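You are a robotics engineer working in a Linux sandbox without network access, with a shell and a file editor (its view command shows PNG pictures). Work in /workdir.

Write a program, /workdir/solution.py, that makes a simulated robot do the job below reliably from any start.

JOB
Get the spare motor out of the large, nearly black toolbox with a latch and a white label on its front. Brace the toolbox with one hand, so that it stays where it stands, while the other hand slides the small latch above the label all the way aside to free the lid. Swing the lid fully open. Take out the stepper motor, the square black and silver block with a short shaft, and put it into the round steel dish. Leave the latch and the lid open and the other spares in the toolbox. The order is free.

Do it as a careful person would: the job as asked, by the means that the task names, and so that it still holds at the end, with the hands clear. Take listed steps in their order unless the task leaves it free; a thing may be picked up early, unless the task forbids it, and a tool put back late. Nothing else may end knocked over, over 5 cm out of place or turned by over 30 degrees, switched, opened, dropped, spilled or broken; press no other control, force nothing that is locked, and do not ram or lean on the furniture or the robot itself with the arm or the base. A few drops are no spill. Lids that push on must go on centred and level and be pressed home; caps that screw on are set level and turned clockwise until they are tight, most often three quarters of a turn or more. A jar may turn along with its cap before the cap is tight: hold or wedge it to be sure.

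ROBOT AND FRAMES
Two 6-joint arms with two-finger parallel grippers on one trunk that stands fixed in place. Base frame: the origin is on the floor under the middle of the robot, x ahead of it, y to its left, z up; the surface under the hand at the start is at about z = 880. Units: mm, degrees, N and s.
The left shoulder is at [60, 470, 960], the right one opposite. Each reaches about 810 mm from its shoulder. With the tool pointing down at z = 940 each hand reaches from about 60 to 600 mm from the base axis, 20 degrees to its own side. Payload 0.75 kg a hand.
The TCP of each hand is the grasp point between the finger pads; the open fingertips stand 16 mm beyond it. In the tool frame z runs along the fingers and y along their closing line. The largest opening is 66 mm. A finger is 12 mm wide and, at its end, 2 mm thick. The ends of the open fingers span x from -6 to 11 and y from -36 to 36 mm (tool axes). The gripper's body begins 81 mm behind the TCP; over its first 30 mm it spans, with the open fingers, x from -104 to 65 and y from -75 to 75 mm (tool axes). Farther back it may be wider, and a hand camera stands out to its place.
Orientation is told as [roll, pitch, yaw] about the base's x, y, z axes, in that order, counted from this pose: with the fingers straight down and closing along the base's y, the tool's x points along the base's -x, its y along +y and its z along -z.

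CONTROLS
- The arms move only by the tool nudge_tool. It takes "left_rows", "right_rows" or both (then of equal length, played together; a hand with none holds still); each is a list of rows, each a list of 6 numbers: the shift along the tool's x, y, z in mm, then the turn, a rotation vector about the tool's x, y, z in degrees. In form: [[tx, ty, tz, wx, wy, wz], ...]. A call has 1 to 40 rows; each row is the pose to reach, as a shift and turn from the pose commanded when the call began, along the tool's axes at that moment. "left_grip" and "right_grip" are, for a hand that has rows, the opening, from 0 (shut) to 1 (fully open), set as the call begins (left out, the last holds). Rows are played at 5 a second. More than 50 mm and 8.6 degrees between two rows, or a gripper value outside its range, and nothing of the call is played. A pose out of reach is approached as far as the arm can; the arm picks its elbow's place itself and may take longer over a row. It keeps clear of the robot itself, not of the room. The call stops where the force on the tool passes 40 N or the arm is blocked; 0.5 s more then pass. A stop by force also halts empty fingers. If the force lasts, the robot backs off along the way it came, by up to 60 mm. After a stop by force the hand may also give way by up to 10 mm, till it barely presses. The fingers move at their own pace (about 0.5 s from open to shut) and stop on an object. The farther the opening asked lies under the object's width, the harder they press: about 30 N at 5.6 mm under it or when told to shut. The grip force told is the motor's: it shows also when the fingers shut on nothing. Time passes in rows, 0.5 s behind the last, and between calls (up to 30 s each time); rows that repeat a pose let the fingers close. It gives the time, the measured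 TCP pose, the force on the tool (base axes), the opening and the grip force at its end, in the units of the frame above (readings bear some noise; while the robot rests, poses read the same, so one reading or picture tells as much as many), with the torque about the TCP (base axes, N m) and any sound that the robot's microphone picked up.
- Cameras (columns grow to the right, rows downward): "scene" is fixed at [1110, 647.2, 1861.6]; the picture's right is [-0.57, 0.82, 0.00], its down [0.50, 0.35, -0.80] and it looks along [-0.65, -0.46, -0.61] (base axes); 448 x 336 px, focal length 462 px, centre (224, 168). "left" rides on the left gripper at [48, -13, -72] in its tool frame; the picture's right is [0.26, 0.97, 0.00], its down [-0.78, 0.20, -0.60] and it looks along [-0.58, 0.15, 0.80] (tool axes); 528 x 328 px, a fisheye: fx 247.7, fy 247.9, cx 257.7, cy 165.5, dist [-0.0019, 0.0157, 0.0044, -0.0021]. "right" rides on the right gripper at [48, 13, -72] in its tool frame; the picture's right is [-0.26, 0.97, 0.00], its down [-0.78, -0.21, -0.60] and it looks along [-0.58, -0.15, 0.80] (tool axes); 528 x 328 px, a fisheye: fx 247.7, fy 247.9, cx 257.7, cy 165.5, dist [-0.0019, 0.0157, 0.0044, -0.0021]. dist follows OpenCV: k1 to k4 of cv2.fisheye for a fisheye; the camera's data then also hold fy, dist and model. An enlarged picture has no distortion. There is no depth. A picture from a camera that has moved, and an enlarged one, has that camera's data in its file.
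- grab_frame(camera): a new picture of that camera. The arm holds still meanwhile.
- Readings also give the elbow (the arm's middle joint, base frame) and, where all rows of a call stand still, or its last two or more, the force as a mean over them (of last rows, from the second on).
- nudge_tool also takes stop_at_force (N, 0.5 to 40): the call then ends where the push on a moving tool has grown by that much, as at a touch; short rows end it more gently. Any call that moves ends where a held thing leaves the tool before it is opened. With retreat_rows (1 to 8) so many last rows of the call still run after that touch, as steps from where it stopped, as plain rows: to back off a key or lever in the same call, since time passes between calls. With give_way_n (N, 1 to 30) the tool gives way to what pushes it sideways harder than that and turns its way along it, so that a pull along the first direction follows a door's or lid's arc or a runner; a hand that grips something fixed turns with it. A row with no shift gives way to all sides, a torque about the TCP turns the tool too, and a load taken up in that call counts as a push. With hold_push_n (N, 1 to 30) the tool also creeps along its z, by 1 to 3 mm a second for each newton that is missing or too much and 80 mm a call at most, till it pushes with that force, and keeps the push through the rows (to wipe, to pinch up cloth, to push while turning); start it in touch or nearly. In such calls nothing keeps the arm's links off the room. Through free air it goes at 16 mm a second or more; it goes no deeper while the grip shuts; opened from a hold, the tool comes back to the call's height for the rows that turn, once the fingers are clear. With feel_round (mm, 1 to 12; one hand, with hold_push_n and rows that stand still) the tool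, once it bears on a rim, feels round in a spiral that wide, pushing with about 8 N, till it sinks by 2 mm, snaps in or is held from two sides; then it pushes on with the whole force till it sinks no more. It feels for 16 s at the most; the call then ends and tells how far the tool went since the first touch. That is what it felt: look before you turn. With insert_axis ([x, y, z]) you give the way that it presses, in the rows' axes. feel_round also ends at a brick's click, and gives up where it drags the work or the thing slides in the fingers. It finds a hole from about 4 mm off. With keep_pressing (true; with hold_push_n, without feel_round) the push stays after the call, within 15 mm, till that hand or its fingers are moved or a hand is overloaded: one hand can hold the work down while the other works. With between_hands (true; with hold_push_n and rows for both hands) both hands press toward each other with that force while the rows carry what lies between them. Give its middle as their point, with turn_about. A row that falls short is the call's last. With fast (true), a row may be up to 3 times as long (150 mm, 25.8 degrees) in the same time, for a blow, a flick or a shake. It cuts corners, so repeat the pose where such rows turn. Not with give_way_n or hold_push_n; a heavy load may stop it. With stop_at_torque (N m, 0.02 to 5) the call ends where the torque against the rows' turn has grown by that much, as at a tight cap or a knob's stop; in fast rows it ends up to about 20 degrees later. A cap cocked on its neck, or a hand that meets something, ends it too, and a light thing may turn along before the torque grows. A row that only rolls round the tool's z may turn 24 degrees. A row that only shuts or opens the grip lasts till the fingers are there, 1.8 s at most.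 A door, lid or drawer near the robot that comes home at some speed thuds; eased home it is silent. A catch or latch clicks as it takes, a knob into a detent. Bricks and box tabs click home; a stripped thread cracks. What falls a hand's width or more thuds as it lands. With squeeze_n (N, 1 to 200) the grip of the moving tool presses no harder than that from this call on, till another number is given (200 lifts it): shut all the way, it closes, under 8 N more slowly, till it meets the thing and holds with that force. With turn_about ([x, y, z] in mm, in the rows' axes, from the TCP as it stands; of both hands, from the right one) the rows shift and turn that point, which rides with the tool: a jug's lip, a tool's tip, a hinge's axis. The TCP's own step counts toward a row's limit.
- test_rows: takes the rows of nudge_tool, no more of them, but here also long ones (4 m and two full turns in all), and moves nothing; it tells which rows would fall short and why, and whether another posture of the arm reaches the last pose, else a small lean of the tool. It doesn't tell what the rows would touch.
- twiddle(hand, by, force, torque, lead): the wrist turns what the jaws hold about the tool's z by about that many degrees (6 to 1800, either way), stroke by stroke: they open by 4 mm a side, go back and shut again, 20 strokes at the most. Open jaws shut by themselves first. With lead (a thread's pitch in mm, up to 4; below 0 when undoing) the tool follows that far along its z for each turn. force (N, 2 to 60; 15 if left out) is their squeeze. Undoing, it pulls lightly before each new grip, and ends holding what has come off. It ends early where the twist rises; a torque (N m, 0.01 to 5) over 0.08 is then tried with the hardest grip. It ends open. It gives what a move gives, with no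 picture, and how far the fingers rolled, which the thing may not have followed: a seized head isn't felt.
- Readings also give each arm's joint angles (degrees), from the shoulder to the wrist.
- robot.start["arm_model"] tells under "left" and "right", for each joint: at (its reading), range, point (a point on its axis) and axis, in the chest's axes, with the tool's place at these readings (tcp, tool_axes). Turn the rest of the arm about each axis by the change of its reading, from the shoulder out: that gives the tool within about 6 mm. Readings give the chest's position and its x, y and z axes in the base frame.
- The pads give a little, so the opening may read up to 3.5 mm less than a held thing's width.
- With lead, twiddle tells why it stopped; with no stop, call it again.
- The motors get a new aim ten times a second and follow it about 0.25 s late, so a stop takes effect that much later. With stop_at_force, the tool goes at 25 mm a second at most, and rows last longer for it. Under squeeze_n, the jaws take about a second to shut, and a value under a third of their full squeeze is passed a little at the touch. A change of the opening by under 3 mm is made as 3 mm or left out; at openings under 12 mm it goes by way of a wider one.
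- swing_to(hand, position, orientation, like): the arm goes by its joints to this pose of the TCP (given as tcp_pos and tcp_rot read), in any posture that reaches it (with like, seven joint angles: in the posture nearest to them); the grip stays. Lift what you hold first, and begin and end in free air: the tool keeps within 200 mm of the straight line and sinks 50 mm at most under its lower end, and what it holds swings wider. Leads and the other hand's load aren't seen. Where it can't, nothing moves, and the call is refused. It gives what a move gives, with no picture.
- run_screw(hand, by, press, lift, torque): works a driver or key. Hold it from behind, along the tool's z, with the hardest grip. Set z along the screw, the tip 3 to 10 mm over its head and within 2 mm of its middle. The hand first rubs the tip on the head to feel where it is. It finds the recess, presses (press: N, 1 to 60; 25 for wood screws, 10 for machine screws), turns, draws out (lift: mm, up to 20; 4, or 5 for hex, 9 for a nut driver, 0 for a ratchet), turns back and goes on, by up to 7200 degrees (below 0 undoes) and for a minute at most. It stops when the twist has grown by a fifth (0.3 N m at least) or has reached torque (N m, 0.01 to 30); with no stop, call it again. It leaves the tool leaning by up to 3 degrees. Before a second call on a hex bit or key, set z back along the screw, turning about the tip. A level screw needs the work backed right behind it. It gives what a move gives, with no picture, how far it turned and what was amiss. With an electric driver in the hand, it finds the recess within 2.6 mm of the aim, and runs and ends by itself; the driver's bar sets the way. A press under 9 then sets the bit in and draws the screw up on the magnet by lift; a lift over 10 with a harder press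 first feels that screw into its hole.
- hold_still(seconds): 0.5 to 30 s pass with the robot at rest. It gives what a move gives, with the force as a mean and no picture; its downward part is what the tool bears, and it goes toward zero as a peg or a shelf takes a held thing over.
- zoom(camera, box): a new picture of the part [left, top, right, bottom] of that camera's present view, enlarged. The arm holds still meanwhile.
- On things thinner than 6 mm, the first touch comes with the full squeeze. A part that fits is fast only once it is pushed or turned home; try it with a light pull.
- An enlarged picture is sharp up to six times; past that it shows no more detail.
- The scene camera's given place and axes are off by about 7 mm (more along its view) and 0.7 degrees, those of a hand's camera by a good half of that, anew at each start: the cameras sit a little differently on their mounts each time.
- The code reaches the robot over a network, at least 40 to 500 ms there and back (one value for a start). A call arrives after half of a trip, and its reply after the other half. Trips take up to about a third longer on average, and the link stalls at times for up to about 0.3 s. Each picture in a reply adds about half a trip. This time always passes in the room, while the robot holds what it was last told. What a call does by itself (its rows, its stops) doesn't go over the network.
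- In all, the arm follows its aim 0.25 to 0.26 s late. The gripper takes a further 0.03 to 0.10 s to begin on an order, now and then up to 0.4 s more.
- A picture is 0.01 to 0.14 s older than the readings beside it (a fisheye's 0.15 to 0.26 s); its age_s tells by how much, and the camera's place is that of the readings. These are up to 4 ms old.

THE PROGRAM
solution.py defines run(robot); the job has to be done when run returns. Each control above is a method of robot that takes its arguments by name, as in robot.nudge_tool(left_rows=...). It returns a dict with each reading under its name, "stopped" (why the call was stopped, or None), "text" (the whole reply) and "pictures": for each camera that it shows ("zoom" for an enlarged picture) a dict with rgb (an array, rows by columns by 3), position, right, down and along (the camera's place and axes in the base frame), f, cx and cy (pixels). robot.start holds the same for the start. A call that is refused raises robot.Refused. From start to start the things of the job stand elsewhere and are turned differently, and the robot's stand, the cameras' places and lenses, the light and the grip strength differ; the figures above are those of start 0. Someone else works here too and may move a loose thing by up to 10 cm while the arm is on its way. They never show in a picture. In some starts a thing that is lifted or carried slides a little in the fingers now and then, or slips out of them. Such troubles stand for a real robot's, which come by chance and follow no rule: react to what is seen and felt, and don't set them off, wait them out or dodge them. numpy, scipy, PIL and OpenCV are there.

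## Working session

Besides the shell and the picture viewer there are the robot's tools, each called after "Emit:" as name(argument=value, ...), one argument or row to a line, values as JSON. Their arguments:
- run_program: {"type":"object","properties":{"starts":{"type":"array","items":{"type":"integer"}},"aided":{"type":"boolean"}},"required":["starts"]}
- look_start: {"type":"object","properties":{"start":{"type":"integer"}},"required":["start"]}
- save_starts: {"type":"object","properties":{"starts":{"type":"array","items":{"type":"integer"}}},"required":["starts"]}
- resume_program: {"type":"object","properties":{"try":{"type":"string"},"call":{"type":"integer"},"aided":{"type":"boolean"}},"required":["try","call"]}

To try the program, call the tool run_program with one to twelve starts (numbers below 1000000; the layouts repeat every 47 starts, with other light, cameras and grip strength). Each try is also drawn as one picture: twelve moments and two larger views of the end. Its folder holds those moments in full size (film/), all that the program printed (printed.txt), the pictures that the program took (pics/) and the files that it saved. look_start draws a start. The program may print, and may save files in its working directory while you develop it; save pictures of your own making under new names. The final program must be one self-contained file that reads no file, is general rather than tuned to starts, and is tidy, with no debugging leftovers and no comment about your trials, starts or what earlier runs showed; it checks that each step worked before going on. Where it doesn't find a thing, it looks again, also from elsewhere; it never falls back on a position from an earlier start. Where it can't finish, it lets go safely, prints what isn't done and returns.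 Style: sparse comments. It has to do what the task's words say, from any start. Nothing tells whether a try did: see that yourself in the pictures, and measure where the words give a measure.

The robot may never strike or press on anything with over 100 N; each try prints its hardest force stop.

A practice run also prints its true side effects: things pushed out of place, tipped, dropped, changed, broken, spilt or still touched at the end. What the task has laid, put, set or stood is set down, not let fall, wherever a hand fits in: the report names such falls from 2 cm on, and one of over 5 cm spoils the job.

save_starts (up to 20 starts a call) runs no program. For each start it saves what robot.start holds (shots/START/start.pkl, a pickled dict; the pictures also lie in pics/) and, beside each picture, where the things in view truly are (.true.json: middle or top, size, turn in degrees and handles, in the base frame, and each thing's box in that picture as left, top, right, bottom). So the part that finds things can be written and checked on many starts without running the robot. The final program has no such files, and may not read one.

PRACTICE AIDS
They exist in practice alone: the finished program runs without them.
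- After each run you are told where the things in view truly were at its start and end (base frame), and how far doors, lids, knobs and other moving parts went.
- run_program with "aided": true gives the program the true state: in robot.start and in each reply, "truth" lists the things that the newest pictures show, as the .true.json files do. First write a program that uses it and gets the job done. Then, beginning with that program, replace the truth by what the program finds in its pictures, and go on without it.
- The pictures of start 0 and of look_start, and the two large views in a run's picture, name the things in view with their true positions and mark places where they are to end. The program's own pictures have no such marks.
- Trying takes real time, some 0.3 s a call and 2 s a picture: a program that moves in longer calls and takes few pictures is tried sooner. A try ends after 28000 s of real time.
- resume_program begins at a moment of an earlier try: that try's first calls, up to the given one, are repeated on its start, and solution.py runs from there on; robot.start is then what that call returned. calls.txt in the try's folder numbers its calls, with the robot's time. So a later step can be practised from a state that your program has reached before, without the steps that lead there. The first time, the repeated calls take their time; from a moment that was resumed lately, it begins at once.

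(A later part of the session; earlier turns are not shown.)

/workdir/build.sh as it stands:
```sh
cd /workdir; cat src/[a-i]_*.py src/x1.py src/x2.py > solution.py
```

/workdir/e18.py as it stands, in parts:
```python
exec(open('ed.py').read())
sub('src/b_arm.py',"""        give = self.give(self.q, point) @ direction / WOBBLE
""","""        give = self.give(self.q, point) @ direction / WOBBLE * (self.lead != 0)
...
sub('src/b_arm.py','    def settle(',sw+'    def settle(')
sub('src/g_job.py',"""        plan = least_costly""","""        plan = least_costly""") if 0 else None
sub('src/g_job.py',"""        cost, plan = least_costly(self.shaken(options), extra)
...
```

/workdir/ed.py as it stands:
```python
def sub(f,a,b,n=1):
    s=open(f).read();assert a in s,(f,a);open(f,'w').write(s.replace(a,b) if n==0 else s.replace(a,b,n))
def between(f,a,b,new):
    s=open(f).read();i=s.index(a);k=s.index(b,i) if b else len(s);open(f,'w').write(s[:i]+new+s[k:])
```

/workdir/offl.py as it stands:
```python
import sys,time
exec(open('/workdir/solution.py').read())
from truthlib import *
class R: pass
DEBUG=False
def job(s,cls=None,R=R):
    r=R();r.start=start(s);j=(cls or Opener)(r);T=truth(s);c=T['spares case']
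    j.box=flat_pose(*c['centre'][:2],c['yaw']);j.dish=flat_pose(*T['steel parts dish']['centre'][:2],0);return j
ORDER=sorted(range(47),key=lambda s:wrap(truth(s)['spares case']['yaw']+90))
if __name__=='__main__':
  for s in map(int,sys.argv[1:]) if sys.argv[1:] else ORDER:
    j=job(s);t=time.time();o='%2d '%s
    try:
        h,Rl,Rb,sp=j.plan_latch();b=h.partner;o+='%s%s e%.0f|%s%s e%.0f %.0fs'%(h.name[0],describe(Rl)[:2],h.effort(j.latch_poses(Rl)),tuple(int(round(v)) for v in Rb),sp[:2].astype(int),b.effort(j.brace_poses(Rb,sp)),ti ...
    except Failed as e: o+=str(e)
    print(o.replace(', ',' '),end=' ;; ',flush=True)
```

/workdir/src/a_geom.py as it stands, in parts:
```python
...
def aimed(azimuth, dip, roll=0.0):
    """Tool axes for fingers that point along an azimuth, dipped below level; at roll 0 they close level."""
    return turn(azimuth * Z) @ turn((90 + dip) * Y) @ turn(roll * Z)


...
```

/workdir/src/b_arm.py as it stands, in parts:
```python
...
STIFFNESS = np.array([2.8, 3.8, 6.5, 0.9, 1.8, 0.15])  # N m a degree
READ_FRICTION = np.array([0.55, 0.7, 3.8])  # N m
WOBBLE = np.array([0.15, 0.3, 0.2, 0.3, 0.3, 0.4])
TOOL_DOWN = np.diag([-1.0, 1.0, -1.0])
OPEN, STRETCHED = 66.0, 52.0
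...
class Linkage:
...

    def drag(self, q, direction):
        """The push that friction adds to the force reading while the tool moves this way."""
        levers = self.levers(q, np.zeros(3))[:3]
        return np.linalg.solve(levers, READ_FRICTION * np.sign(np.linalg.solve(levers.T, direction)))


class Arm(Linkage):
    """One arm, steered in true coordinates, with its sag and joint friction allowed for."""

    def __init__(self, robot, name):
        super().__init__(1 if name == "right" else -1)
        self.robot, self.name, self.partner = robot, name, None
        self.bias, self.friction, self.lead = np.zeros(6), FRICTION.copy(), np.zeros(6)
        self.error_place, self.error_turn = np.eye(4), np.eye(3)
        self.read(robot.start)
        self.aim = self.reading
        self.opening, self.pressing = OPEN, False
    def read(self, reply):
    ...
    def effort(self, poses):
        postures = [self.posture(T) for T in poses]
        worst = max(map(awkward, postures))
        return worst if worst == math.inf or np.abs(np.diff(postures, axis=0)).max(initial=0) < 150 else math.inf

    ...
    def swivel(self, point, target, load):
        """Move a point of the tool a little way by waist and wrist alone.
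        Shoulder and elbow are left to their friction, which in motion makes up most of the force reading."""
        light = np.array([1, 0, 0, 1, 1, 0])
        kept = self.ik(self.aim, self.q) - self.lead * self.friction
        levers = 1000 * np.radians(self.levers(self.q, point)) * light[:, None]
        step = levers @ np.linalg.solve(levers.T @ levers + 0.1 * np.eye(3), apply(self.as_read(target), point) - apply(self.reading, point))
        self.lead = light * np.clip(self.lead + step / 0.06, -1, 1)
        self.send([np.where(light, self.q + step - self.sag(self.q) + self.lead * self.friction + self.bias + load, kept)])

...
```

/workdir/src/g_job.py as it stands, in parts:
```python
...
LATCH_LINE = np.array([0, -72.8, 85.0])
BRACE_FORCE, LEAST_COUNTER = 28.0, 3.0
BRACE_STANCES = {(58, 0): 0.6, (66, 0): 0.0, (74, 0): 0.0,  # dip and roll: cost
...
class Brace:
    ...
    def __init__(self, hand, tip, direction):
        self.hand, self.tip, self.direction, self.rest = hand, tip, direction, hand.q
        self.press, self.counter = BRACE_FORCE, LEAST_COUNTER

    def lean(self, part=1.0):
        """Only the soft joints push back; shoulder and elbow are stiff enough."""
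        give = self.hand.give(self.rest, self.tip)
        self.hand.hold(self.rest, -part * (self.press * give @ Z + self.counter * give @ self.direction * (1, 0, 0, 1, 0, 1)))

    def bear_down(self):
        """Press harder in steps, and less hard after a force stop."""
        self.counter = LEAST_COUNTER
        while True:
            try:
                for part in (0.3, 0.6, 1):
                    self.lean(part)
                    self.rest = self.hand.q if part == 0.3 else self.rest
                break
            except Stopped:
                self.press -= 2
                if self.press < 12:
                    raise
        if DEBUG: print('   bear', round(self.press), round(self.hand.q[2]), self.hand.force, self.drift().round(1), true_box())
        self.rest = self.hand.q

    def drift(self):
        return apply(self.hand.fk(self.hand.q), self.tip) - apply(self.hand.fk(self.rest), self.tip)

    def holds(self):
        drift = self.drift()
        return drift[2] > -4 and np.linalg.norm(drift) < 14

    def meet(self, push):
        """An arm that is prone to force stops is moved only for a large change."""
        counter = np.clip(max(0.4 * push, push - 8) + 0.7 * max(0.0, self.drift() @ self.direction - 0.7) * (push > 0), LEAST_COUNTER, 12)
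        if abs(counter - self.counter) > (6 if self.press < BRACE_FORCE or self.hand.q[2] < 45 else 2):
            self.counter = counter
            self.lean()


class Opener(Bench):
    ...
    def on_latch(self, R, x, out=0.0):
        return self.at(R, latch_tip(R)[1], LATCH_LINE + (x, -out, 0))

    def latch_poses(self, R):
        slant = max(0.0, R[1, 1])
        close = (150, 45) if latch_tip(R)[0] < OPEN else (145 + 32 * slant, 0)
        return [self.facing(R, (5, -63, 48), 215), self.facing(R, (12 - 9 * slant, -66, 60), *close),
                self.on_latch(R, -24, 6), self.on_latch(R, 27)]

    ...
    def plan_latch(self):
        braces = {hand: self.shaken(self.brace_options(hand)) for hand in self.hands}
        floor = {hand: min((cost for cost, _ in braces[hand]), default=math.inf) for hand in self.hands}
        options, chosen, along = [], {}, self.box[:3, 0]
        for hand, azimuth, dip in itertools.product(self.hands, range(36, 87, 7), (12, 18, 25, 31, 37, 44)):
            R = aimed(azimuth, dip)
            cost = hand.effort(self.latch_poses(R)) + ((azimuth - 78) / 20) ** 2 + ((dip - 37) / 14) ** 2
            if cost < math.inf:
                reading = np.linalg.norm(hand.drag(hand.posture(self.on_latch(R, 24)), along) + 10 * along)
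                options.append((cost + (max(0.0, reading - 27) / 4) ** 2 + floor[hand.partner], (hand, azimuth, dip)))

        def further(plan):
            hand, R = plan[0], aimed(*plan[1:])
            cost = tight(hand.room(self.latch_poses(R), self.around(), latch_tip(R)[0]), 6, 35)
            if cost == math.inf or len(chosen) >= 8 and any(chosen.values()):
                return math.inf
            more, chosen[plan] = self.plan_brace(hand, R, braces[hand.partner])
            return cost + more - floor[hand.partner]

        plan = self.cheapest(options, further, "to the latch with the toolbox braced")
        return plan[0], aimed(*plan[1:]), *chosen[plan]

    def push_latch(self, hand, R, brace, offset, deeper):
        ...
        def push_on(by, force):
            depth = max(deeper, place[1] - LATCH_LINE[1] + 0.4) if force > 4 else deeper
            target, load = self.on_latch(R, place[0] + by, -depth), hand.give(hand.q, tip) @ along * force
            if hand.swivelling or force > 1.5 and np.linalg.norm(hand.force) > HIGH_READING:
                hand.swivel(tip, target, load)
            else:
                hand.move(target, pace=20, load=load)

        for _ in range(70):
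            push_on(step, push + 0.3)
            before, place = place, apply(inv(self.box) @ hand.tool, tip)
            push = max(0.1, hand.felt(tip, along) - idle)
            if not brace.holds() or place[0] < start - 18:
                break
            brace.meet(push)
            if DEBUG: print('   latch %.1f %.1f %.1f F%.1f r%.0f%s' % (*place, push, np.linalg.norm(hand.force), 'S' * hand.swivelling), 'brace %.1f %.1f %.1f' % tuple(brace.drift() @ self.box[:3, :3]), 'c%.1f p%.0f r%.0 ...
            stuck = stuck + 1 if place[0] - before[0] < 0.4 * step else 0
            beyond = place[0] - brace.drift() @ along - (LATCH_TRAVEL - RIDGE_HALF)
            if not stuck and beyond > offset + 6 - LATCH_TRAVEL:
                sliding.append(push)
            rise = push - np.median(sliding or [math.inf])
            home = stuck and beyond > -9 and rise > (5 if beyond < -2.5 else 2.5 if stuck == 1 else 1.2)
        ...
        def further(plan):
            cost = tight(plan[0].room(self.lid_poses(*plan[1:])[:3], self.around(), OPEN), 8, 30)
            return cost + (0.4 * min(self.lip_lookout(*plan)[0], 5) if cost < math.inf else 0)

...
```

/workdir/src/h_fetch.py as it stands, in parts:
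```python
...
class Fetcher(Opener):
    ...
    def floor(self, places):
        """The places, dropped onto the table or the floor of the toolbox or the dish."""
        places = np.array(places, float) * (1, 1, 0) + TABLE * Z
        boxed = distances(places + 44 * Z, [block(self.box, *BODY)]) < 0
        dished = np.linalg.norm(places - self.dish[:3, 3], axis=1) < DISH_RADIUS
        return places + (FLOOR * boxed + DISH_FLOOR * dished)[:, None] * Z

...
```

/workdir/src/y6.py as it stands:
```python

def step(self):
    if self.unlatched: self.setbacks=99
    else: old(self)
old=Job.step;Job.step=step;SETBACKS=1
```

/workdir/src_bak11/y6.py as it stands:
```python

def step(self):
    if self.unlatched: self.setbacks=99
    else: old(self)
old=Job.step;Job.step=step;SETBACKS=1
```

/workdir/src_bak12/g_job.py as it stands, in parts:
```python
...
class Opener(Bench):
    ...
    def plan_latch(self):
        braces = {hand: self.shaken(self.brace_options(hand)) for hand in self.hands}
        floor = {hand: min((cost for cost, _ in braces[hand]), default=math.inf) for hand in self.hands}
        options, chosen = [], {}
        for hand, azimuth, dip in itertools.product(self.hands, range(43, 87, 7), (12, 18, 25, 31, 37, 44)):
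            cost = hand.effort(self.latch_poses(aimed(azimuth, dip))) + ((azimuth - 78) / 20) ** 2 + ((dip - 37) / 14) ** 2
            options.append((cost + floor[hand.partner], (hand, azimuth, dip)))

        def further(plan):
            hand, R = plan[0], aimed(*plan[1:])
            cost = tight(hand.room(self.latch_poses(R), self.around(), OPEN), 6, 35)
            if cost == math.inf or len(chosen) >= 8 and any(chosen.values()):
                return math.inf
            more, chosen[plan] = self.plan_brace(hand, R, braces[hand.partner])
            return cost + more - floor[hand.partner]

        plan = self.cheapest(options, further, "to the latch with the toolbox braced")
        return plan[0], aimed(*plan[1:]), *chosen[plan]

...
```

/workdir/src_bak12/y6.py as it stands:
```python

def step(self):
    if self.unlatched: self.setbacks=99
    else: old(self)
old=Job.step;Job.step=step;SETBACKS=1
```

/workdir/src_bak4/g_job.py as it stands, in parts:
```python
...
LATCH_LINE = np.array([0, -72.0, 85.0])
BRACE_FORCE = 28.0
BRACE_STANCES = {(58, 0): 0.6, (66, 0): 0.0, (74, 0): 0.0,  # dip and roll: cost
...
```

```bash
cd /workdir && cat > e19.py <<'E'
exec(open('ed.py').read())
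g='src/g_job.py';b='src/b_arm.py'
sub(g,"""            depth = max(deeper, place[1] - LATCH_LINE[1] + 0.4) if force > 4 else deeper
            target, load = self.on_latch(R, place[0] + by, -depth), hand.give""","""            target, load = self.on_latch(R, place[0] + by, -deeper), hand.give""")
sub(g,"""            if not brace.holds() or place[0] < start - 18:
""","""            if not brace.holds() or place[0] < start - 18 or hand.swivelling and np.abs(place - LATCH_LINE)[1:].max() > 5:
""")
sub(b,"""        self.lead = light * np.clip""","""        step /= max(1.0, np.abs(step).max() / 1.5)
        self.lead = light * np.clip""")
between(b,"    def drag(","\n\nclass Arm","") if 0 else None
s=open(b).read();i=s.index('\n    def drag(');j=s.index('\n\nclass Arm');open(b,'w').write(s[:i]+s[j:])
sub(b,"READ_FRICTION = np.array([0.55, 0.7, 3.8])  # N m\n","")
s=open(g).read();i=s.index('        options, chosen, along = ');j=s.index('\n        def further(plan):\n            hand, R = plan[0]')
open(g,'w').write(s[:i]+"""        options, chosen = [], {}
        for hand, azimuth, dip in itertools.product(self.hands, range(36, 87, 7), (12, 18, 25, 31, 37, 44)):
            cost = hand.effort(self.latch_poses(aimed(azimuth, dip))) + ((azimuth - 78) / 20) ** 2 + ((dip - 37) / 14) ** 2
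            options.append((cost + floor[hand.partner], (hand, azimuth, dip)))
"""+s[j:])
sub(g,"BRACE_FORCE, LEAST_COUNTER = 28.0, 3.0","BRACE_FORCE = 28.0")
sub(g,"""        self.press, self.counter = BRACE_FORCE, LEAST_COUNTER
""","""        self.touchy = hand.q[2] < STRETCHED + 2
        self.press = BRACE_FORCE
        self.counter = self.least = 6.0 if self.touchy else 3.0
""")
sub(g,"self.press * give @ Z + self.counter * give","self.press * give @ Z + part * self.counter * give")
sub(g,"        self.counter = LEAST_COUNTER\n","        self.counter = self.least\n")
s=open(g).read();i=s.index('    def meet(');j=s.index('            self.counter = counter\n')
open(g,'w').write(s[:i]+'''    def meet(self, push):
        """A stretched arm is prone to force stops, so it pushes back more from the start and is moved only for a large change."""
        yielded = max(0.0, self.drift() @ self.direction - 0.7) * (push > 0)
        counter = np.clip(max(0.4 * push, push - 5) + 0.7 * yielded, self.least, 11)
        if abs(counter - self.counter) > (3.5 if self.touchy else 2):
'''+s[j:])
E
python3 e19.py && sh build.sh && sed -n '/^class Brace/,/^class Opener/p' src/g_job.py && python3 offl.py > o2.txt; python3 - <<'E'
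import re
f=lambda n:[re.sub(r' \d+s','',x).strip() for x in open('/workdir/'+n).read().split(';;')]
for a,b in zip(f('o1.txt'),f('o2.txt')):
    if a!=b: print(a,' -> ',b)
E
```

```text
class Brace:
    """A hand that presses on the lid and meets a push along a direction."""

    def __init__(self, hand, tip, direction):
        self.hand, self.tip, self.direction, self.rest = hand, tip, direction, hand.q
        self.touchy = hand.q[2] < STRETCHED + 2
        self.press = BRACE_FORCE
        self.counter = self.least = 6.0 if self.touchy else 3.0

    def lean(self, part=1.0):
        """Only the soft joints push back; shoulder and elbow are stiff enough."""
        give = self.hand.give(self.rest, self.tip)
        self.hand.hold(self.rest, -part * (self.press * give @ Z + part * self.counter * give @ self.direction * (1, 0, 0, 1, 0, 1)))

    def bear_down(self):
        """Press harder in steps, and less hard after a force stop."""
        self.counter = self.least
        while True:
            try:
                for part in (0.3, 0.6, 1):
                    self.lean(part)
                    self.rest = self.hand.q if part == 0.3 else self.rest
                break
            except Stopped:
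                self.press -= 2
                if self.press < 12:
                    raise
        if DEBUG: print('   bear', round(self.press), round(self.hand.q[2]), self.hand.force, self.drift().round(1), true_box())
        self.rest = self.hand.q

    def drift(self):
        return apply(self.hand.fk(self.hand.q), self.tip) - apply(self.hand.fk(self.rest), self.tip)

    def holds(self):
        drift = self.drift()
        return drift[2] > -4 and np.linalg.norm(drift) < 14

    def meet(self, push):
        """A stretched arm is prone to force stops, so it pushes back more from the start and is moved only for a large change."""
        yielded = max(0.0, self.drift() @ self.direction - 0.7) * (push > 0)
        counter = np.clip(max(0.4 * push, push - 5) + 0.7 * yielded, self.least, 11)
        if abs(counter - self.counter) > (3.5 if self.touchy else 2):
            self.counter = counter
            self.lean()


class Opener(Bench):
22 l(71 31) e0|(184 45 90)[ 50 -32] e0  ->  22 l(78 31) e0|(184 45 90)[ 50 -32] e0
10 r(85 37) e0|(20 28 -90)[-72 -42] e0  ->  10 l(71 25) e0|(173 45 90)[ 50 -32] e0
5 r(85 37) e0|(21 28 -90)[-72 -42] e0  ->  5 l(71 31) e0|(169 36 90)[ 50 -32] e0
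12 r(85 31) e0|(11 66 0)[-72 -42] e0  ->  12 r(85 37) e0|(11 45 -90)[-72 -42] e0
2 r(71 37) e0|(-70 36 90)[ 50 -32] e0  ->  2 r(78 37) e0|(-70 36 90)[ 50 -32] e0
38 r(36 25) e0|(-69 36 -90)[ 50 -22] e1  ->  38 r(43 25) e1|(-69 36 90)[ 50 -22] e1
```

```bash
cd /workdir && cat src/y6.py >> solution.py && python3 -m py_compile solution.py
```

```text
(no output)
```

Emit:
run_program(
  starts=[508,179,189,236,146,613],
  aided=true,
)

```text
start 508: the program ran to its end; ended at 422 s after 369 calls; force stops 7, the hardest at 40 N; side effects: none; picture: runs/055_start508/film.png
truly, at the start (base frame, mm): spares case middle [561.0, 20.0, 924.0], turned 30.0 degrees; spares case latch middle [597.0, -41.0, 965.0], slid to 0.0 (shut 0.0, open 26.0); spares case lid middle [560.0, 22.0, 977.0], turned to -0.0 degrees (shut 0.0, open 96.0); steel parts dish middle [298.0, 104.0, 901.0], turned -8.0 degrees; glass wash jar middle [540.0, 470.0, 925.0], turned -90.0 degrees; frame corner middle [506.0, 300.0, 889.0], turned -90.0 degrees; wire brush middle [540.0, 690.0, 900.0], turned -87.0 degrees; empty spool middle [655.0, 535.0, 903.0], turned -82.0 degrees
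truly, at the end (base frame, mm): spares case middle [571.0, 30.0, 924.0], turned 40.0 degrees; spares case latch middle [637.0, -7.0, 965.0], slid to 26.0 (shut 0.0, open 26.0); spares case lid middle [569.0, 32.0, 977.0], turned to -0.0 degrees (shut 0.0, open 96.0); steel parts dish middle [298.0, 104.0, 901.0], turned -8.0 degrees; glass wash jar middle [540.0, 470.0, 925.0], turned -90.0 degrees; frame corner middle [506.0, 300.0, 889.0], turned -90.0 degrees; wire brush middle [540.0, 690.0, 900.0], turned -87.0 degrees; empty spool middle [655.0, 535.0, 903.0], turned -82.0 degrees
truly, parts that move: spares case latch slides from 0 (shut) to 26 (open) mm: 0 at the start, 0 to 26 on the way, 26 at the end; spares case lid turns from 0 (shut) to 96 (open) degrees: -0 at the start, -0 to -0 on the way, -0 at the end; frame corner screw turns from 0 (shut) to 1440 (open) degrees: 0 at the start, 0 to 0 on the way, 0 at the end; printer menu dial turns from 0 (shut) to 240 (open) degrees: 0 at the start, 0 to 0 on the way, 0 at the end; printer door turns from 0 (shut) to 100 (open) degrees: 57.1 at the start, 57.1 to 57.1 on the way, 57.1 at the end; filament dryer dial turns from 0 (shut) to 180 (open) degrees: 0 at the start, 0 to 0 on the way, 0 at the end
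Setback: the latch is not all the way aside|Not done: the lid is not fully open; the motor is not in the dish

start 179: the program ran to its end; ended at 179 s after 152 calls; force stops 0; side effects: none; picture: runs/055_start179/film.png
truly, at the start (base frame, mm): spares case middle [561.0, 20.0, 924.0], turned 30.0 degrees; spares case latch middle [597.0, -41.0, 965.0], slid to 0.0 (shut 0.0, open 26.0); spares case lid middle [560.0, 22.0, 977.0], turned to -0.0 degrees (shut 0.0, open 96.0); steel parts dish middle [298.0, 104.0, 901.0], turned -8.0 degrees; glass wash jar middle [540.0, 470.0, 925.0], turned -90.0 degrees; frame corner middle [506.0, 300.0, 889.0], turned -90.0 degrees; wire brush middle [540.0, 690.0, 900.0], turned -87.0 degrees; empty spool middle [655.0, 535.0, 903.0], turned -82.0 degrees
truly, at the end (base frame, mm): spares case middle [562.0, 22.0, 924.0], turned 32.0 degrees; spares case latch middle [620.0, -25.0, 965.0], slid to 24.9 (shut 0.0, open 26.0); spares case lid middle [560.0, 24.0, 977.0], turned to -0.0 degrees (shut 0.0, open 96.0); steel parts dish middle [298.0, 104.0, 901.0], turned -8.0 degrees; glass wash jar middle [540.0, 470.0, 925.0], turned -90.0 degrees; frame corner middle [506.0, 300.0, 889.0], turned -90.0 degrees; wire brush middle [540.0, 690.0, 900.0], turned -87.0 degrees; empty spool middle [655.0, 535.0, 903.0], turned -82.0 degrees
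truly, parts that move: spares case latch slides from 0 (shut) to 26 (open) mm: 0 at the start, 0 to 24.9 on the way, 24.9 at the end; spares case lid turns from 0 (shut) to 96 (open) degrees: -0 at the start, -0 to -0 on the way, -0 at the end; frame corner screw turns from 0 (shut) to 1440 (open) degrees: 0 at the start, 0 to 0 on the way, 0 at the end; filament dryer dial turns from 0 (shut) to 180 (open) degrees: 0 at the start, 0 to 0 on the way, 0 at the end; printer menu dial turns from 0 (shut) to 240 (open) degrees: 0 at the start, 0 to 0 on the way, 0 at the end; printer door turns from 0 (shut) to 100 (open) degrees: 57.1 at the start, 57.1 to 57.1 on the way, 57.1 at the end
Not done: the lid is not fully open; the motor is not in the dish

start 189: the program ran to its end; ended at 404 s after 355 calls; force stops 7, the hardest at 40 N; side effects: none; picture: runs/055_start189/film.png
truly, at the start (base frame, mm): spares case middle [512.0, -112.0, 924.0], turned 0.0 degrees; spares case latch middle [512.0, -183.0, 965.0], slid to 0.0 (shut 0.0, open 26.0); spares case lid middle [512.0, -110.0, 977.0], turned to -0.0 degrees (shut 0.0, open 96.0); steel parts dish middle [473.0, 213.0, 901.0], turned -2.0 degrees; glass wash jar middle [540.0, 470.0, 925.0], turned -90.0 degrees; wire brush middle [540.0, 690.0, 900.0], turned -87.0 degrees; frame corner middle [607.0, 300.0, 889.0], turned -90.0 degrees; empty spool middle [655.0, 535.0, 903.0], turned -82.0 degrees
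truly, at the end (base frame, mm): spares case middle [528.0, -81.0, 924.0], turned 25.0 degrees; spares case latch middle [582.0, -134.0, 965.0], slid to 26.0 (shut 0.0, open 26.0); spares case lid middle [527.0, -79.0, 977.0], turned to -0.0 degrees (shut 0.0, open 96.0); steel parts dish middle [473.0, 213.0, 901.0], turned -2.0 degrees; glass wash jar middle [540.0, 470.0, 925.0], turned -90.0 degrees; wire brush middle [540.0, 690.0, 900.0], turned -87.0 degrees; frame corner middle [607.0, 300.0, 889.0], turned -90.0 degrees; empty spool middle [655.0, 535.0, 903.0], turned -82.0 degrees
truly, parts that move: spares case latch slides from 0 (shut) to 26 (open) mm: 0 at the start, 0 to 26 on the way, 26 at the end; spares case lid turns from 0 (shut) to 96 (open) degrees: -0 at the start, -0 to -0 on the way, -0 at the end; frame corner screw turns from 0 (shut) to 1440 (open) degrees: 0 at the start, 0 to 0 on the way, 0 at the end; printer door turns from 0 (shut) to 100 (open) degrees: 57.1 at the start, 57.1 to 57.1 on the way, 57.1 at the end; printer menu dial turns from 0 (shut) to 240 (open) degrees: 0 at the start, 0 to 0 on the way, 0 at the end; printer start key slides from 0 (shut) to 2 (open) mm: -0 at the start, -0 to -0 on the way, -0 at the end; side camera turns from -40 (shut) to 40 (open) degrees: -0 at the start, -0 to -0 on the way, -0 at the end; filament dryer dial turns from 0 (shut) to 180 (open) degrees: 0 at the start, 0 to 0 on the way, 0 at the end
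Setback: the latch is not all the way aside|Not done: the lid is not fully open; the motor is not in the dish

start 236: the program ran to its end; ended at 95 s after 71 calls; force stops 1, the hardest at 40 N; side effects: none; picture: runs/055_start236/film.png
truly, at the start (base frame, mm): spares case middle [512.0, -112.0, 924.0], turned 0.0 degrees; spares case latch middle [512.0, -183.0, 965.0], slid to 0.0 (shut 0.0, open 26.0); spares case lid middle [512.0, -110.0, 977.0], turned to -0.0 degrees (shut 0.0, open 96.0); steel parts dish middle [473.0, 213.0, 901.0], turned -2.0 degrees; glass wash jar middle [540.0, 470.0, 925.0], turned -90.0 degrees; wire brush middle [540.0, 690.0, 900.0], turned -87.0 degrees; frame corner middle [607.0, 300.0, 889.0], turned -90.0 degrees; empty spool middle [655.0, 535.0, 903.0], turned -82.0 degrees
truly, at the end (base frame, mm): spares case middle [511.0, -111.0, 924.0], turned 1.0 degrees; spares case latch middle [538.0, -181.0, 965.0], slid to 26.0 (shut 0.0, open 26.0); spares case lid middle [511.0, -108.0, 977.0], turned to -0.0 degrees (shut 0.0, open 96.0); steel parts dish middle [473.0, 213.0, 901.0], turned -2.0 degrees; glass wash jar middle [540.0, 470.0, 925.0], turned -90.0 degrees; wire brush middle [540.0, 690.0, 900.0], turned -87.0 degrees; frame corner middle [607.0, 300.0, 889.0], turned -90.0 degrees; empty spool middle [655.0, 535.0, 903.0], turned -82.0 degrees
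truly, parts that move: spares case latch slides from 0 (shut) to 26 (open) mm: 0 at the start, 0 to 26 on the way, 26 at the end; spares case lid turns from 0 (shut) to 96 (open) degrees: -0 at the start, -0 to -0 on the way, -0 at the end; frame corner screw turns from 0 (shut) to 1440 (open) degrees: 0 at the start, 0 to 0 on the way, 0 at the end; printer door turns from 0 (shut) to 100 (open) degrees: 57.1 at the start, 57.1 to 57.1 on the way, 57.1 at the end; printer menu dial turns from 0 (shut) to 240 (open) degrees: 0 at the start, 0 to 0 on the way, 0 at the end; printer start key slides from 0 (shut) to 2 (open) mm: -0 at the start, -0 to -0 on the way, -0 at the end; side camera turns from -40 (shut) to 40 (open) degrees: -0 at the start, -0 to -0 on the way, -0 at the end
Not done: the lid is not fully open; the motor is not in the dish

start 146: the program ran to its end; ended at 87 s after 71 calls; force stops 0; side effects: none; picture: runs/055_start146/film.png
truly, at the start (base frame, mm): spares case middle [541.0, -82.0, 924.0], turned -99.0 degrees; spares case latch middle [471.0, -71.0, 965.0], slid to 0.0 (shut 0.0, open 26.0); spares case lid middle [544.0, -82.0, 977.0], turned to -0.0 degrees (shut 0.0, open 96.0); steel parts dish middle [418.0, 209.0, 901.0], turned -64.0 degrees; glass wash jar middle [590.0, 470.0, 925.0], turned -90.0 degrees; wire brush middle [590.0, 690.0, 900.0], turned -87.0 degrees
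truly, at the end (base frame, mm): spares case middle [543.0, -87.0, 924.0], turned -96.0 degrees; spares case latch middle [469.0, -105.0, 965.0], slid to 26.0 (shut 0.0, open 26.0); spares case lid middle [545.0, -87.0, 977.0], turned to -0.0 degrees (shut 0.0, open 96.0); steel parts dish middle [418.0, 209.0, 901.0], turned -64.0 degrees; glass wash jar middle [590.0, 470.0, 925.0], turned -90.0 degrees; wire brush middle [590.0, 690.0, 900.0], turned -87.0 degrees
truly, parts that move: spares case latch slides from 0 (shut) to 26 (open) mm: 0 at the start, 0 to 26 on the way, 26 at the end; spares case lid turns from 0 (shut) to 96 (open) degrees: -0 at the start, -0 to -0 on the way, -0 at the end; frame corner screw turns from 0 (shut) to 1440 (open) degrees: 0 at the start, 0 to 0 on the way, 0 at the end; left belt tension knob turns from 0 (shut) to 180 (open) degrees: 180 at the start, 180 to 180 on the way, 180 at the end; printer door turns from 0 (shut) to 100 (open) degrees: 57.1 at the start, 57.1 to 57.1 on the way, 57.1 at the end; side camera turns from -40 (shut) to 40 (open) degrees: -0 at the start, -0 to -0 on the way, -0 at the end; printer menu dial turns from 0 (shut) to 240 (open) degrees: 0 at the start, 0 to 0 on the way, 0 at the end
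Not done: the lid is not fully open; the motor is not in the dish

start 613: the program ran to its end; ended at 87 s after 69 calls; force stops 0; side effects: none; picture: runs/055_start613/film.png
truly, at the start (base frame, mm): spares case middle [439.0, -57.0, 924.0], turned 19.0 degrees; spares case latch middle [462.0, -124.0, 965.0], slid to 0.0 (shut 0.0, open 26.0); spares case lid middle [438.0, -55.0, 977.0], turned to -0.0 degrees (shut 0.0, open 96.0); steel parts dish middle [288.0, 200.0, 901.0], turned -92.0 degrees; frame corner middle [440.0, 300.0, 889.0], turned -90.0 degrees; glass wash jar middle [540.0, 470.0, 925.0], turned -90.0 degrees; wire brush middle [540.0, 690.0, 900.0], turned -87.0 degrees; empty spool middle [655.0, 535.0, 903.0], turned -82.0 degrees
truly, at the end (base frame, mm): spares case middle [440.0, -56.0, 924.0], turned 20.0 degrees; spares case latch middle [488.0, -114.0, 965.0], slid to 26.0 (shut 0.0, open 26.0); spares case lid middle [439.0, -54.0, 977.0], turned to -0.0 degrees (shut 0.0, open 96.0); steel parts dish middle [288.0, 200.0, 901.0], turned -92.0 degrees; frame corner middle [440.0, 300.0, 889.0], turned -90.0 degrees; glass wash jar middle [540.0, 470.0, 925.0], turned -90.0 degrees; wire brush middle [540.0, 690.0, 900.0], turned -87.0 degrees; empty spool middle [655.0, 535.0, 903.0], turned -82.0 degrees
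truly, parts that move: spares case latch slides from 0 (shut) to 26 (open) mm: 0 at the start, 0 to 26 on the way, 26 at the end; spares case lid turns from 0 (shut) to 96 (open) degrees: -0 at the start, -0 to -0 on the way, -0 at the end; frame corner screw turns from 0 (shut) to 1440 (open) degrees: -0 at the start, -0 to -0 on the way, -0 at the end; printer door turns from 0 (shut) to 100 (open) degrees: 57.1 at the start, 57.1 to 57.1 on the way, 57.1 at the end; printer menu dial turns from 0 (shut) to 240 (open) degrees: 0 at the start, 0 to 0 on the way, 0 at the end; left belt tension knob turns from 0 (shut) to 180 (open) degrees: 180 at the start, 180 to 180 on the way, 180 at the end; side camera turns from -40 (shut) to 40 (open) degrees: -0 at the start, -0 to -0 on the way, -0 at the end
Not done: the lid is not fully open; the motor is not in the dish
```

```bash
cd /workdir; python3 lt.py 055
```

```text
# 055_start146 latch left (71, 31, 0) brace [169.  36.  90.] [ 50 -32 105]
    bear(28 83 [ 4.5 2.4 25.9] [-0.1 -0.9 -1.2]) [0.5 T -2 1 0 L0.0] {n25 S22 F12 r35 b35} [26.5 T 5 3 3 L26.0]
# 055_start179 latch right (43, 25, 0) brace [-69.  36. -90.] [ 50 -22 105]
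    bear(28 53 [14.5 -5. 28.7] [-0.5 0.8 -1.4]) [-0.25 T 0 0 0 L0.0] {n58 S35 F8 r38 b30} [16.25 T 1 0 1 L17.0] {n37 S31 F5 r35 b28} [25.75 T 1 0 2 L24.9]
# 055_start189 latch right (64, 31, 0) brace [-61.  32. -90.] [-72 -32 105]
    STOP-left bear(28 48 [ 12.7 -10.2 26. ] [-0.6 1.2 -1.3]) [0.5 T -1 0 0 L0.0] {n16 S6 F20 r29 b26} [6.75 T 3 5 5 L6.4] {n16 S8 F20 r31 b27} [10.5 T 9 8 10 L10.4] {n7 S0 F7 r27 b25} [10.75 T 9 8 10 L10.5] {n6 S0 F7 r28 b24} [10.75 T 9 9 11 L10.6] {n9 S1 F13 r31 b25} [11.0 T 9 11 12 L10.7] {n12 S4 F19 r31 b26} [11.5 T 12 15 15 L11.1] <the latch is not all the way aside> STOP-left STOP-left bear(24 44 [ 16.5 -15.3 26.8] [-0.6 0.3 -1.3]) [11.25 T 12 15 15 L11.1] {n19 S12 F17 r31 b29} [13.25 T 14 22 20 L13.1] STOP-left STOP-left bear(21 44 [ 8.8 0.9 20.9] [-0.4 0.3 -1.2]) {n12 S6 F13 r34 b25} [14.0 T 15 25 22 L13.5] STOP-left bear(20 45 [12.3 -7.6 22.7] [-0.3 0.1 -1.4]) {n19 S17 F19 r34 b32} [23.5 T 16 28 24 L22.9] STOP-left bear(19 46 [ 19.4 -18.3 23.4] [-0.4 0.3 -1.1]) {n13 S10 F16 r33 b30} [26.75 T 16 31 26 L26.0]
# 055_start236 latch right (64, 31, 0) brace [-61.  32.  90.] [-72 -32 105]
    STOP-left bear(28 45 [ 8.1 -4. 23.4] [-1.1 1.3 -1.5]) [0.5 T -1 0 0 L0.0] {n21 S0 F5 r26 b27} [26.5 T -1 1 1 L26.0]
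# 055_start508 latch right (43, 25, 0) brace [-69.  36. -90.] [ 50 -22 105]
    STOP-left STOP-left bear(24 44 [ 1.6 6.9 17.5] [-1.5 1.5 -1.7]) [-0.25 T 0 -1 0 L0.0] STOP-left bear(23 45 [-5.5 10. 12.2] [-1.8 1.1 -1.6]) {n32 S25 F10 r37 b27} [4.5 T 7 -0 3 L4.0] {n10 S6 F12 r34 b18} [4.75 T 9 0 5 L4.2] STOP-right STOP-left bear(20 46 [15.5 -5.4 17.9] [-1. 0.6 -1.5]) {n2 S0 F0 r39 b20} [4.75 T 9 2 5 L4.3] STOP-right bear(19 46 [ 7.4 1.1 15.1] [-2.3 0.6 -0.6]) {n3 S0 F4 r37 b19} [5.0 T 9 2 6 L4.4] {n70 S20 F3 r36 b17} [5.5 T 10 3 7 L6.1] STOP-right bear(18 46 [ 2.3 5.7 10.3] [-1.9 0.5 -0.8]) {n2 S0 F0 r36 b16} [6.75 T 10 3 7 L6.2] <the latch is not all the way aside> bear(28 52 [-11.7 21.2 17.1] [-1. 1.1 -1.7]) [5.5 T 9 2 7 L6.2] {n27 S18 F19 r34 b34} [19.5 T 12 3 8 L20.2] {n13 S9 F14 r37 b28} [22.25 T 12 3 9 L22.7] {n16 S14 F14 r31 b38} [25.5 T 14 4 10 L26.0]
# 055_start613 latch right (78, 37, 0) brace [-69.  36. -90.] [ 50 -32 105]
    bear(28 52 [ 15.8 -13. 32.4] [-0.7 0.6 -1.2]) [0.5 T 0 0 0 L0.0] {n26 S22 F12 r31 b34} [26.5 T 1 1 1 L26.0]
```

```bash
cd /workdir && grep -v 'anchor\|^==' runs/055_start189/out.txt | sed -n '/latch start/,/Setback/p' | sed 's/^ *latch//; s/stopped in row.*stop);//; s/brace/b/' | head -80
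```

```text
 start [ -6.2 -75.4  85.9] -0.4 0.96
 -3.5 -75.3 85.3 F0.1 r16 b -0.4 0.2 -0.1 c6.0 p28 r22 T -1 0 0 L0.0
 -1.5 -75.1 84.8 F0.1 r17 b -0.4 0.2 -0.1 c6.0 p28 r24 T -1 0 0 L0.0
 -1.1 -74.7 82.1 F1.3 r22 b -0.2 0.3 -0.1 c6.0 p28 r23 T -1 0 0 L0.0
 -0.5 -74.5 82.5 F2.6 r24 b 0.0 0.4 -0.1 c6.0 p28 r23 T -1 1 0 L0.0
 -0.3 -74.4 82.8 F3.8 r18 b 0.2 0.5 -0.1 c6.0 p28 r23 T -1 1 0 L0.1
 0.4 -73.8 83.6 F4.9 r23 b 0.6 0.7 -0.0 c6.0 p28 r23 T -1 1 1 L0.1
 0.9 -73.4 83.6 F6.4 r21 b 0.8 0.8 -0.1 c6.0 p28 r23 T 0 2 1 L0.1
 1.2 -73.5 83.4 F7.9 r26 b 0.9 0.9 -0.1 c6.0 p28 r24 T 0 2 1 L0.1
 1.9 -72.7 83.6 F9.1 r24 b 1.2 0.8 -0.2 c6.0 p28 r23 T 0 3 1 L0.2
 3.1 -72.2 83.6 F10.5 r29 b 1.8 1.1 -0.2 c6.0 p28 r23 T 0 3 2 L0.2
 3.4 -72.1 83.6 F13.4 r7S b 1.9 1.2 -0.1 c6.0 p28 r23 T 0 4 2 L0.2
 3.9 -72.0 83.7 F16.1 r11S b 1.6 1.0 -0.2 c11.0 p28 r26 T 1 4 2 L0.3
 5.3 -72.2 83.7 F17.4 r7S b 1.3 0.8 -0.2 c11.0 p28 r26 T 1 4 2 L1.0
 6.5 -72.3 83.8 F18.9 r12S b 0.6 0.4 -0.4 c11.0 p28 r26 T 1 4 3 L1.6
 9.1 -72.8 83.9 F20.1 r12S b -0.5 -0.0 -0.2 c11.0 p28 r26 T 2 3 3 L3.3
 13.0 -73.3 85.2 F18.4 r12S b -1.0 -0.5 -0.2 c11.0 p28 r25 T 3 4 4 L5.0
  offset 6.75 T 3 5 5 L6.4
 start [  0.3 -72.9  85. ] -0.0 0.98
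 3.8 -72.5 84.2 F0.1 r16 b -2.8 0.0 -0.3 c6.0 p28 r22 T 3 5 5 L6.4
 4.5 -72.3 82.6 F1.2 r21 b -2.7 0.1 -0.3 c6.0 p28 r23 T 3 5 5 L6.4
 5.3 -72.3 83.0 F2.4 r7 b -2.5 0.2 -0.3 c6.0 p28 r22 T 3 5 5 L6.4
 5.2 -72.1 85.1 F4.0 r5 b -2.5 0.3 -0.4 c6.0 p28 r22 T 3 5 5 L6.4
 5.3 -71.9 85.1 F5.3 r10 b -2.4 0.3 -0.4 c6.0 p28 r24 T 3 6 5 L6.4
 5.9 -71.4 85.1 F6.8 r27 b -2.1 0.5 -0.4 c6.0 p28 r23 T 3 6 5 L6.5
 7.2 -70.4 85.2 F7.9 r28 b -1.4 0.6 -0.5 c6.0 p28 r23 T 4 7 6 L6.5
 8.7 -69.3 85.2 F9.3 r31 b -0.8 1.2 -0.4 c6.0 p28 r23 T 4 8 6 L6.5
 8.8 -69.3 85.2 F12.5 r7S b -0.7 1.3 -0.4 c6.0 p28 r23 T 4 8 6 L6.6
 9.4 -69.4 85.3 F14.3 r4S b -0.7 1.3 -0.4 c6.0 p28 r23 T 4 8 6 L6.9
 9.6 -69.4 85.3 F16.8 r8S b -1.4 1.1 -0.3 c11.0 p28 r26 T 4 8 7 L7.3
 11.6 -69.5 85.3 F17.8 r7S b -1.7 0.9 -0.4 c11.0 p28 r27 T 4 8 7 L9.0
 12.6 -69.5 85.2 F19.6 r12S b -2.1 0.7 -0.3 c11.0 p28 r25 T 4 8 7 L9.6
 17.7 -72.5 85.5 F16.9 r9S b -7.4 -1.9 -0.1 c11.0 p28 r23 T 7 6 9 L10.1
 19.6 -72.1 85.6 F16.6 r9S b -7.9 -2.1 -0.2 c11.0 p28 r23 T 8 7 9 L10.1
 22.0 -71.1 85.7 F16.4 r10S b -7.8 -2.1 -0.2 c11.0 p28 r22 T 9 8 10 L10.3
  offset 10.5 T 9 8 10 L10.4
 start [  2.6 -72.3  85.8] -0.1 0.98
 4.5 -71.5 86.0 F0.1 r17 b -7.8 -1.8 -0.4 c6.0 p28 r25 T 9 8 10 L10.4
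 6.1 -70.9 86.0 F0.5 r17 b -7.8 -1.8 -0.4 c6.0 p28 r24 T 9 8 10 L10.4
 6.9 -70.9 85.3 F1.5 r16 b -7.8 -1.8 -0.4 c6.0 p28 r25 T 9 8 10 L10.4
 7.6 -70.7 85.8 F2.7 r22 b -7.8 -1.8 -0.4 c6.0 p28 r24 T 9 8 10 L10.4
 7.8 -70.7 85.7 F4.3 r16 b -7.7 -1.7 -0.5 c6.0 p28 r23 T 9 8 10 L10.4
 8.1 -70.5 85.7 F5.7 r26 b -7.6 -1.7 -0.5 c6.0 p28 r24 T 9 8 10 L10.4
 8.4 -70.2 85.6 F7.2 r27 b -7.5 -1.6 -0.5 c6.0 p28 r24 T 9 8 10 L10.5
  offset 10.75 T 9 8 10 L10.5
 start [  2.9 -72.4  83.9] 0.2 0.98
 5.6 -71.6 84.2 F0.1 r17 b -7.9 -1.8 -0.4 c6.0 p28 r24 T 9 8 10 L10.5
 7.1 -71.1 83.7 F0.8 r17 b -7.8 -1.8 -0.4 c6.0 p28 r24 T 9 8 10 L10.5
 7.7 -71.0 83.6 F1.8 r14 b -7.7 -1.7 -0.4 c6.0 p28 r24 T 9 8 10 L10.5
 7.8 -70.7 83.7 F3.2 r20 b -7.7 -1.7 -0.4 c6.0 p28 r24 T 9 8 10 L10.5
 8.0 -70.5 83.7 F4.8 r26 b -7.6 -1.7 -0.5 c6.0 p28 r23 T 9 8 10 L10.5
 8.3 -70.3 83.7 F6.8 r28 b -7.5 -1.7 -0.5 c6.0 p28 r24 T 9 8 11 L10.5
  offset 10.75 T 9 9 11 L10.6
 start [  3.7 -71.3  85.1] -0.0 0.99
 5.2 -71.5 84.9 F0.2 r18 b -7.7 -1.8 -0.4 c6.0 p28 r24 T 9 9 11 L10.6
 6.8 -71.4 84.8 F0.6 r18 b -7.7 -1.8 -0.4 c6.0 p28 r25 T 9 9 11 L10.6
 7.2 -71.3 83.9 F1.9 r20 b -7.7 -1.8 -0.4 c6.0 p28 r24 T 9 9 11 L10.6
 7.6 -71.1 83.6 F3.1 r21 b -7.6 -1.7 -0.4 c6.0 p28 r25 T 9 9 11 L10.6
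 8.0 -70.4 83.4 F4.8 r26 b -7.3 -1.5 -0.5 c6.0 p28 r24 T 9 9 11 L10.6
 9.2 -69.8 83.4 F6.4 r19 b -6.8 -1.3 -0.5 c6.0 p28 r23 T 9 10 11 L10.6
 9.5 -69.6 83.3 F8.1 r28 b -7.0 -1.3 -0.3 c6.0 p28 r23 T 9 10 11 L10.7
 10.4 -68.9 83.5 F9.7 r31 b -6.6 -1.0 -0.3 c6.0 p28 r23 T 9 11 12 L10.7
 10.6 -68.8 83.5 F12.7 r6S b -6.5 -1.0 -0.3 c6.0 p28 r24 T 10 11 12 L10.7
  offset 11.0 T 9 11 12 L10.7
 start [  3.1 -70.8  84.6] 0.2 0.99
 6.0 -70.6 84.0 F0.1 r17 b -6.8 -1.2 -0.2 c6.0 p28 r24 T 9 11 12 L10.7
 7.1 -70.2 84.0 F1.0 r22 b -6.7 -1.2 -0.2 c6.0 p28 r22 T 9 11 12 L10.8
 7.4 -70.2 84.0 F2.2 r23 b -6.7 -1.2 -0.2 c6.0 p28 r24 T 9 11 12 L10.8
 7.7 -70.0 84.0 F3.6 r27 b -6.6 -1.1 -0.3 c6.0 p28 r24 T 9 11 12 L10.8
 8.3 -69.9 84.0 F5.0 r10 b -6.5 -1.0 -0.3 c6.0 p28 r24 T 9 11 12 L10.8
 8.3 -69.7 84.0 F7.3 r17 b -6.2 -1.0 -0.4 c6.0 p28 r22 T 9 11 12 L10.8
 9.1 -69.2 83.9 F9.2 r2 b -5.7 -0.7 -0.4 c6.0 p28 r23 T 10 12 12 L10.9
 10.0 -68.4 84.0 F11.0 r31 b -5.6 -0.5 -0.5 c6.0 p28 r23 T 10 13 13 L10.9
 10.4 -68.3 84.0 F14.0 r10S b -5.4 -0.4 -0.5 c6.0 p28 r24 T 10 13 13 L10.9
 11.3 -67.9 84.3 F16.5 r17S b -4.9 -0.6 -0.4 c11.0 p28 r26 T 11 13 13 L11.0
 12.2 -68.0 84.2 F18.9 r20S b -5.0 -0.7 -0.4 c11.0 p28 r24 T 11 13 13 L11.1
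 21.2 -75.5 86.3 F11.9 r4S b -5.9 -0.9 -0.5 c6.9 p28 r23 T 13 15 15 L11.1
  offset 11.5 T 12 15 15 L11.1
Setback: the latch is not all the way aside
 start [  3.9 -75.6  84.3] 0.3 0.67
```

```bash
cd /workdir && for s in 146 613; do grep -v 'anchor\|^==' runs/055_start$s/out.txt | sed -n '/latch start/,/offset/p' | sed 's/^ *latch//; s/stopped in row.*stop);//; s/brace/b/' | head -28; done; grep -n "RIDGE_HALF =\|RIDGE_HALF,\|LID =\|BODY =" src/*.py
```

```text
 start [ -7.1 -75.7  83. ] -0.0 1.95
 -3.5 -75.4 83.1 F0.1 r27 b 0.2 -0.3 -0.3 c3.0 p28 r26 T -2 1 0 L0.0
 -2.8 -74.8 80.2 F0.6 r35 b 0.3 -0.1 -0.3 c3.0 p28 r27 T -2 1 0 L0.0
 -2.5 -74.3 79.9 F1.5 r30 b 0.6 0.3 -0.2 c3.0 p28 r27 T -1 1 0 L0.0
 -1.1 -73.4 83.7 F2.0 r11S b 1.7 1.2 -0.3 c3.0 p28 r26 T -0 2 1 L0.1
 -0.5 -73.4 84.7 F2.5 r8S b 2.1 1.6 -0.3 c3.0 p28 r27 T -0 2 1 L0.1
 -0.2 -73.3 84.1 F3.1 r9S b 2.2 1.6 -0.2 c3.0 p28 r27 T -0 2 1 L0.1
 -0.2 -73.4 84.0 F3.8 r20S b 2.3 1.6 -0.2 c3.0 p28 r26 T -0 2 1 L0.2
 1.5 -72.7 84.2 F4.4 r13S b 3.7 2.9 -0.2 c3.0 p28 r27 T 2 3 1 L0.2
 2.8 -72.8 84.9 F5.0 r7S b 3.9 3.0 -0.2 c3.0 p28 r27 T 2 3 1 L1.5
 3.7 -72.7 83.9 F5.9 r12S b 4.0 3.0 -0.2 c3.0 p28 r27 T 2 3 1 L2.1
 5.6 -72.7 84.1 F6.4 r7S b 4.1 3.0 -0.2 c3.0 p28 r27 T 2 3 1 L3.9
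 7.0 -72.7 84.2 F7.0 r8S b 4.3 2.9 -0.4 c5.2 p28 r29 T 2 3 1 L5.2
 8.1 -72.6 85.6 F7.6 r12S b 4.4 3.0 -0.4 c5.2 p28 r28 T 2 3 1 L6.1
 9.3 -72.9 85.3 F8.0 r11S b 4.4 3.0 -0.3 c5.2 p28 r29 T 2 3 1 L7.2
 11.1 -73.1 84.2 F8.3 r19S b 4.4 2.9 -0.3 c5.2 p28 r29 T 2 3 1 L8.7
 12.4 -72.8 85.2 F8.9 r10S b 4.5 2.9 -0.3 c5.2 p28 r29 T 2 3 1 L10.3
 15.8 -72.8 85.1 F9.0 r3S b 4.5 3.0 -0.3 c5.2 p28 r28 T 2 3 1 L13.4
 16.8 -72.7 85.0 F9.6 r20S b 4.6 2.9 -0.3 c7.2 p28 r28 T 3 2 1 L14.6
 19.4 -72.9 85.3 F9.6 r6S b 4.6 3.0 -0.2 c7.2 p28 r27 T 3 2 1 L16.9
 22.5 -72.9 85.0 F9.7 r8S b 4.6 3.0 -0.1 c7.2 p28 r28 T 3 2 1 L20.1
 24.5 -73.0 85.2 F9.9 r20S b 4.7 3.0 -0.1 c7.2 p28 r28 T 3 2 1 L22.0
 27.8 -73.1 85.1 F10.0 r7S b 4.7 2.9 -0.1 c7.2 p28 r28 T 3 2 1 L25.2
 29.1 -72.8 85.2 F10.4 r21S b 5.0 3.2 -0.2 c7.2 p28 r28 T 3 2 2 L26.0
 30.9 -72.5 85.1 F11.0 r8S b 5.9 4.2 -0.1 c9.6 p28 r35 T 4 3 2 L26.0
 32.3 -72.4 85.1 F11.6 r15S b 6.4 4.8 0.0 c9.6 p28 r35 T 5 3 3 L26.0
  offset 26.5 T 5 3 3 L26.0
 start [ -5.8 -74.2  83.9] 0.2 0.9
 -3.3 -73.9 84.9 F0.1 r19 b -0.2 0.1 -0.2 c6.0 p28 r34 T 0 0 0 L0.0
 -1.4 -73.8 84.7 F0.1 r21 b -0.3 0.2 -0.2 c6.0 p28 r33 T 0 0 0 L0.0
 -0.9 -73.8 84.0 F1.3 r26 b -0.2 0.1 -0.2 c6.0 p28 r32 T 0 0 0 L0.0
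 -0.5 -73.5 84.0 F2.8 r31 b -0.1 0.2 -0.2 c6.0 p28 r32 T -1 0 0 L0.0
 -0.6 -73.6 83.5 F4.4 r10S b -0.1 0.3 -0.3 c6.0 p28 r32 T 0 0 0 L0.1
 -0.4 -73.5 83.5 F5.6 r5S b -0.1 0.3 -0.3 c6.0 p28 r31 T 0 0 0 L0.1
 -0.3 -73.4 83.7 F7.2 r5S b 0.1 0.4 -0.3 c6.0 p28 r31 T 0 0 0 L0.1
 0.9 -73.1 83.0 F7.0 r6S b 0.1 0.4 -0.3 c6.0 p28 r31 T 0 0 0 L1.5
 1.6 -73.1 83.7 F7.8 r4S b 0.2 0.4 -0.3 c6.0 p28 r31 T 0 0 0 L2.0
 2.9 -73.3 84.7 F8.8 r10S b 0.2 0.4 -0.3 c6.0 p28 r31 T 0 0 0 L3.3
 4.8 -73.2 84.7 F8.7 r8S b 0.3 0.5 -0.2 c6.0 p28 r30 T 0 0 0 L5.2
 5.4 -73.1 84.7 F9.7 r12S b 0.4 0.4 -0.2 c6.0 p28 r30 T 0 0 0 L5.7
 6.2 -73.2 84.9 F10.7 r22S b 0.4 0.4 -0.2 c6.0 p28 r30 T 0 0 0 L6.4
 8.2 -73.0 84.9 F10.3 r12S b 0.5 0.5 -0.2 c6.0 p28 r29 T 0 0 0 L8.4
 11.5 -73.1 85.1 F9.2 r6S b 0.5 0.5 -0.2 c6.0 p28 r30 T 0 0 0 L11.7
 12.4 -72.9 85.2 F9.7 r17S b 0.7 0.6 -0.2 c6.0 p28 r30 T 0 0 0 L12.6
 13.5 -72.9 85.3 F10.3 r20S b 0.7 0.6 -0.2 c6.0 p28 r29 T 0 0 0 L13.6
 15.0 -72.9 85.4 F10.5 r22S b 0.7 0.6 -0.2 c6.0 p28 r29 T 0 0 0 L14.9
 16.3 -72.7 85.3 F11.1 r22S b 0.8 0.6 -0.2 c6.0 p28 r28 T 0 0 0 L16.1
 17.9 -72.9 85.4 F11.7 r20S b 0.8 0.6 -0.2 c6.0 p28 r29 T 0 0 0 L17.5
 21.5 -72.7 85.5 F10.0 r7S b 0.9 0.7 -0.2 c6.0 p28 r28 T 0 0 0 L21.0
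 22.8 -72.5 85.6 F9.7 r15S b 0.9 0.6 -0.2 c6.0 p28 r28 T 0 0 0 L22.5
 24.7 -72.5 85.7 F10.0 r12S b 0.9 0.6 -0.2 c6.0 p28 r28 T 0 0 0 L24.4
 26.8 -72.5 85.6 F10.1 r9S b 1.0 0.8 -0.3 c6.0 p28 r29 T 0 0 0 L26.0
 27.6 -72.2 85.8 F10.8 r11S b 1.7 1.2 -0.2 c6.0 p28 r25 T 1 -0 0 L26.0
 28.3 -72.1 85.8 F12.0 r23S b 2.2 1.4 -0.1 c6.0 p28 r26 T 1 1 1 L26.0
  offset 26.5 T 1 1 1 L26.0
src/e_things.py:5:BODY = ((-115, -63, 0), (115, 67, 88))
src/e_things.py:6:LID = ((-115, -63, 88), (115, 67, 105))
src/e_things.py:14:RIDGE_HALF, LATCH_TRAVEL, LID_OPEN = 2.2, 26.0, 96.0
src/g_job.py:408:        along, start, tip = self.box[:3, 0], offset - RIDGE_HALF, latch_tip(R)[1]
```

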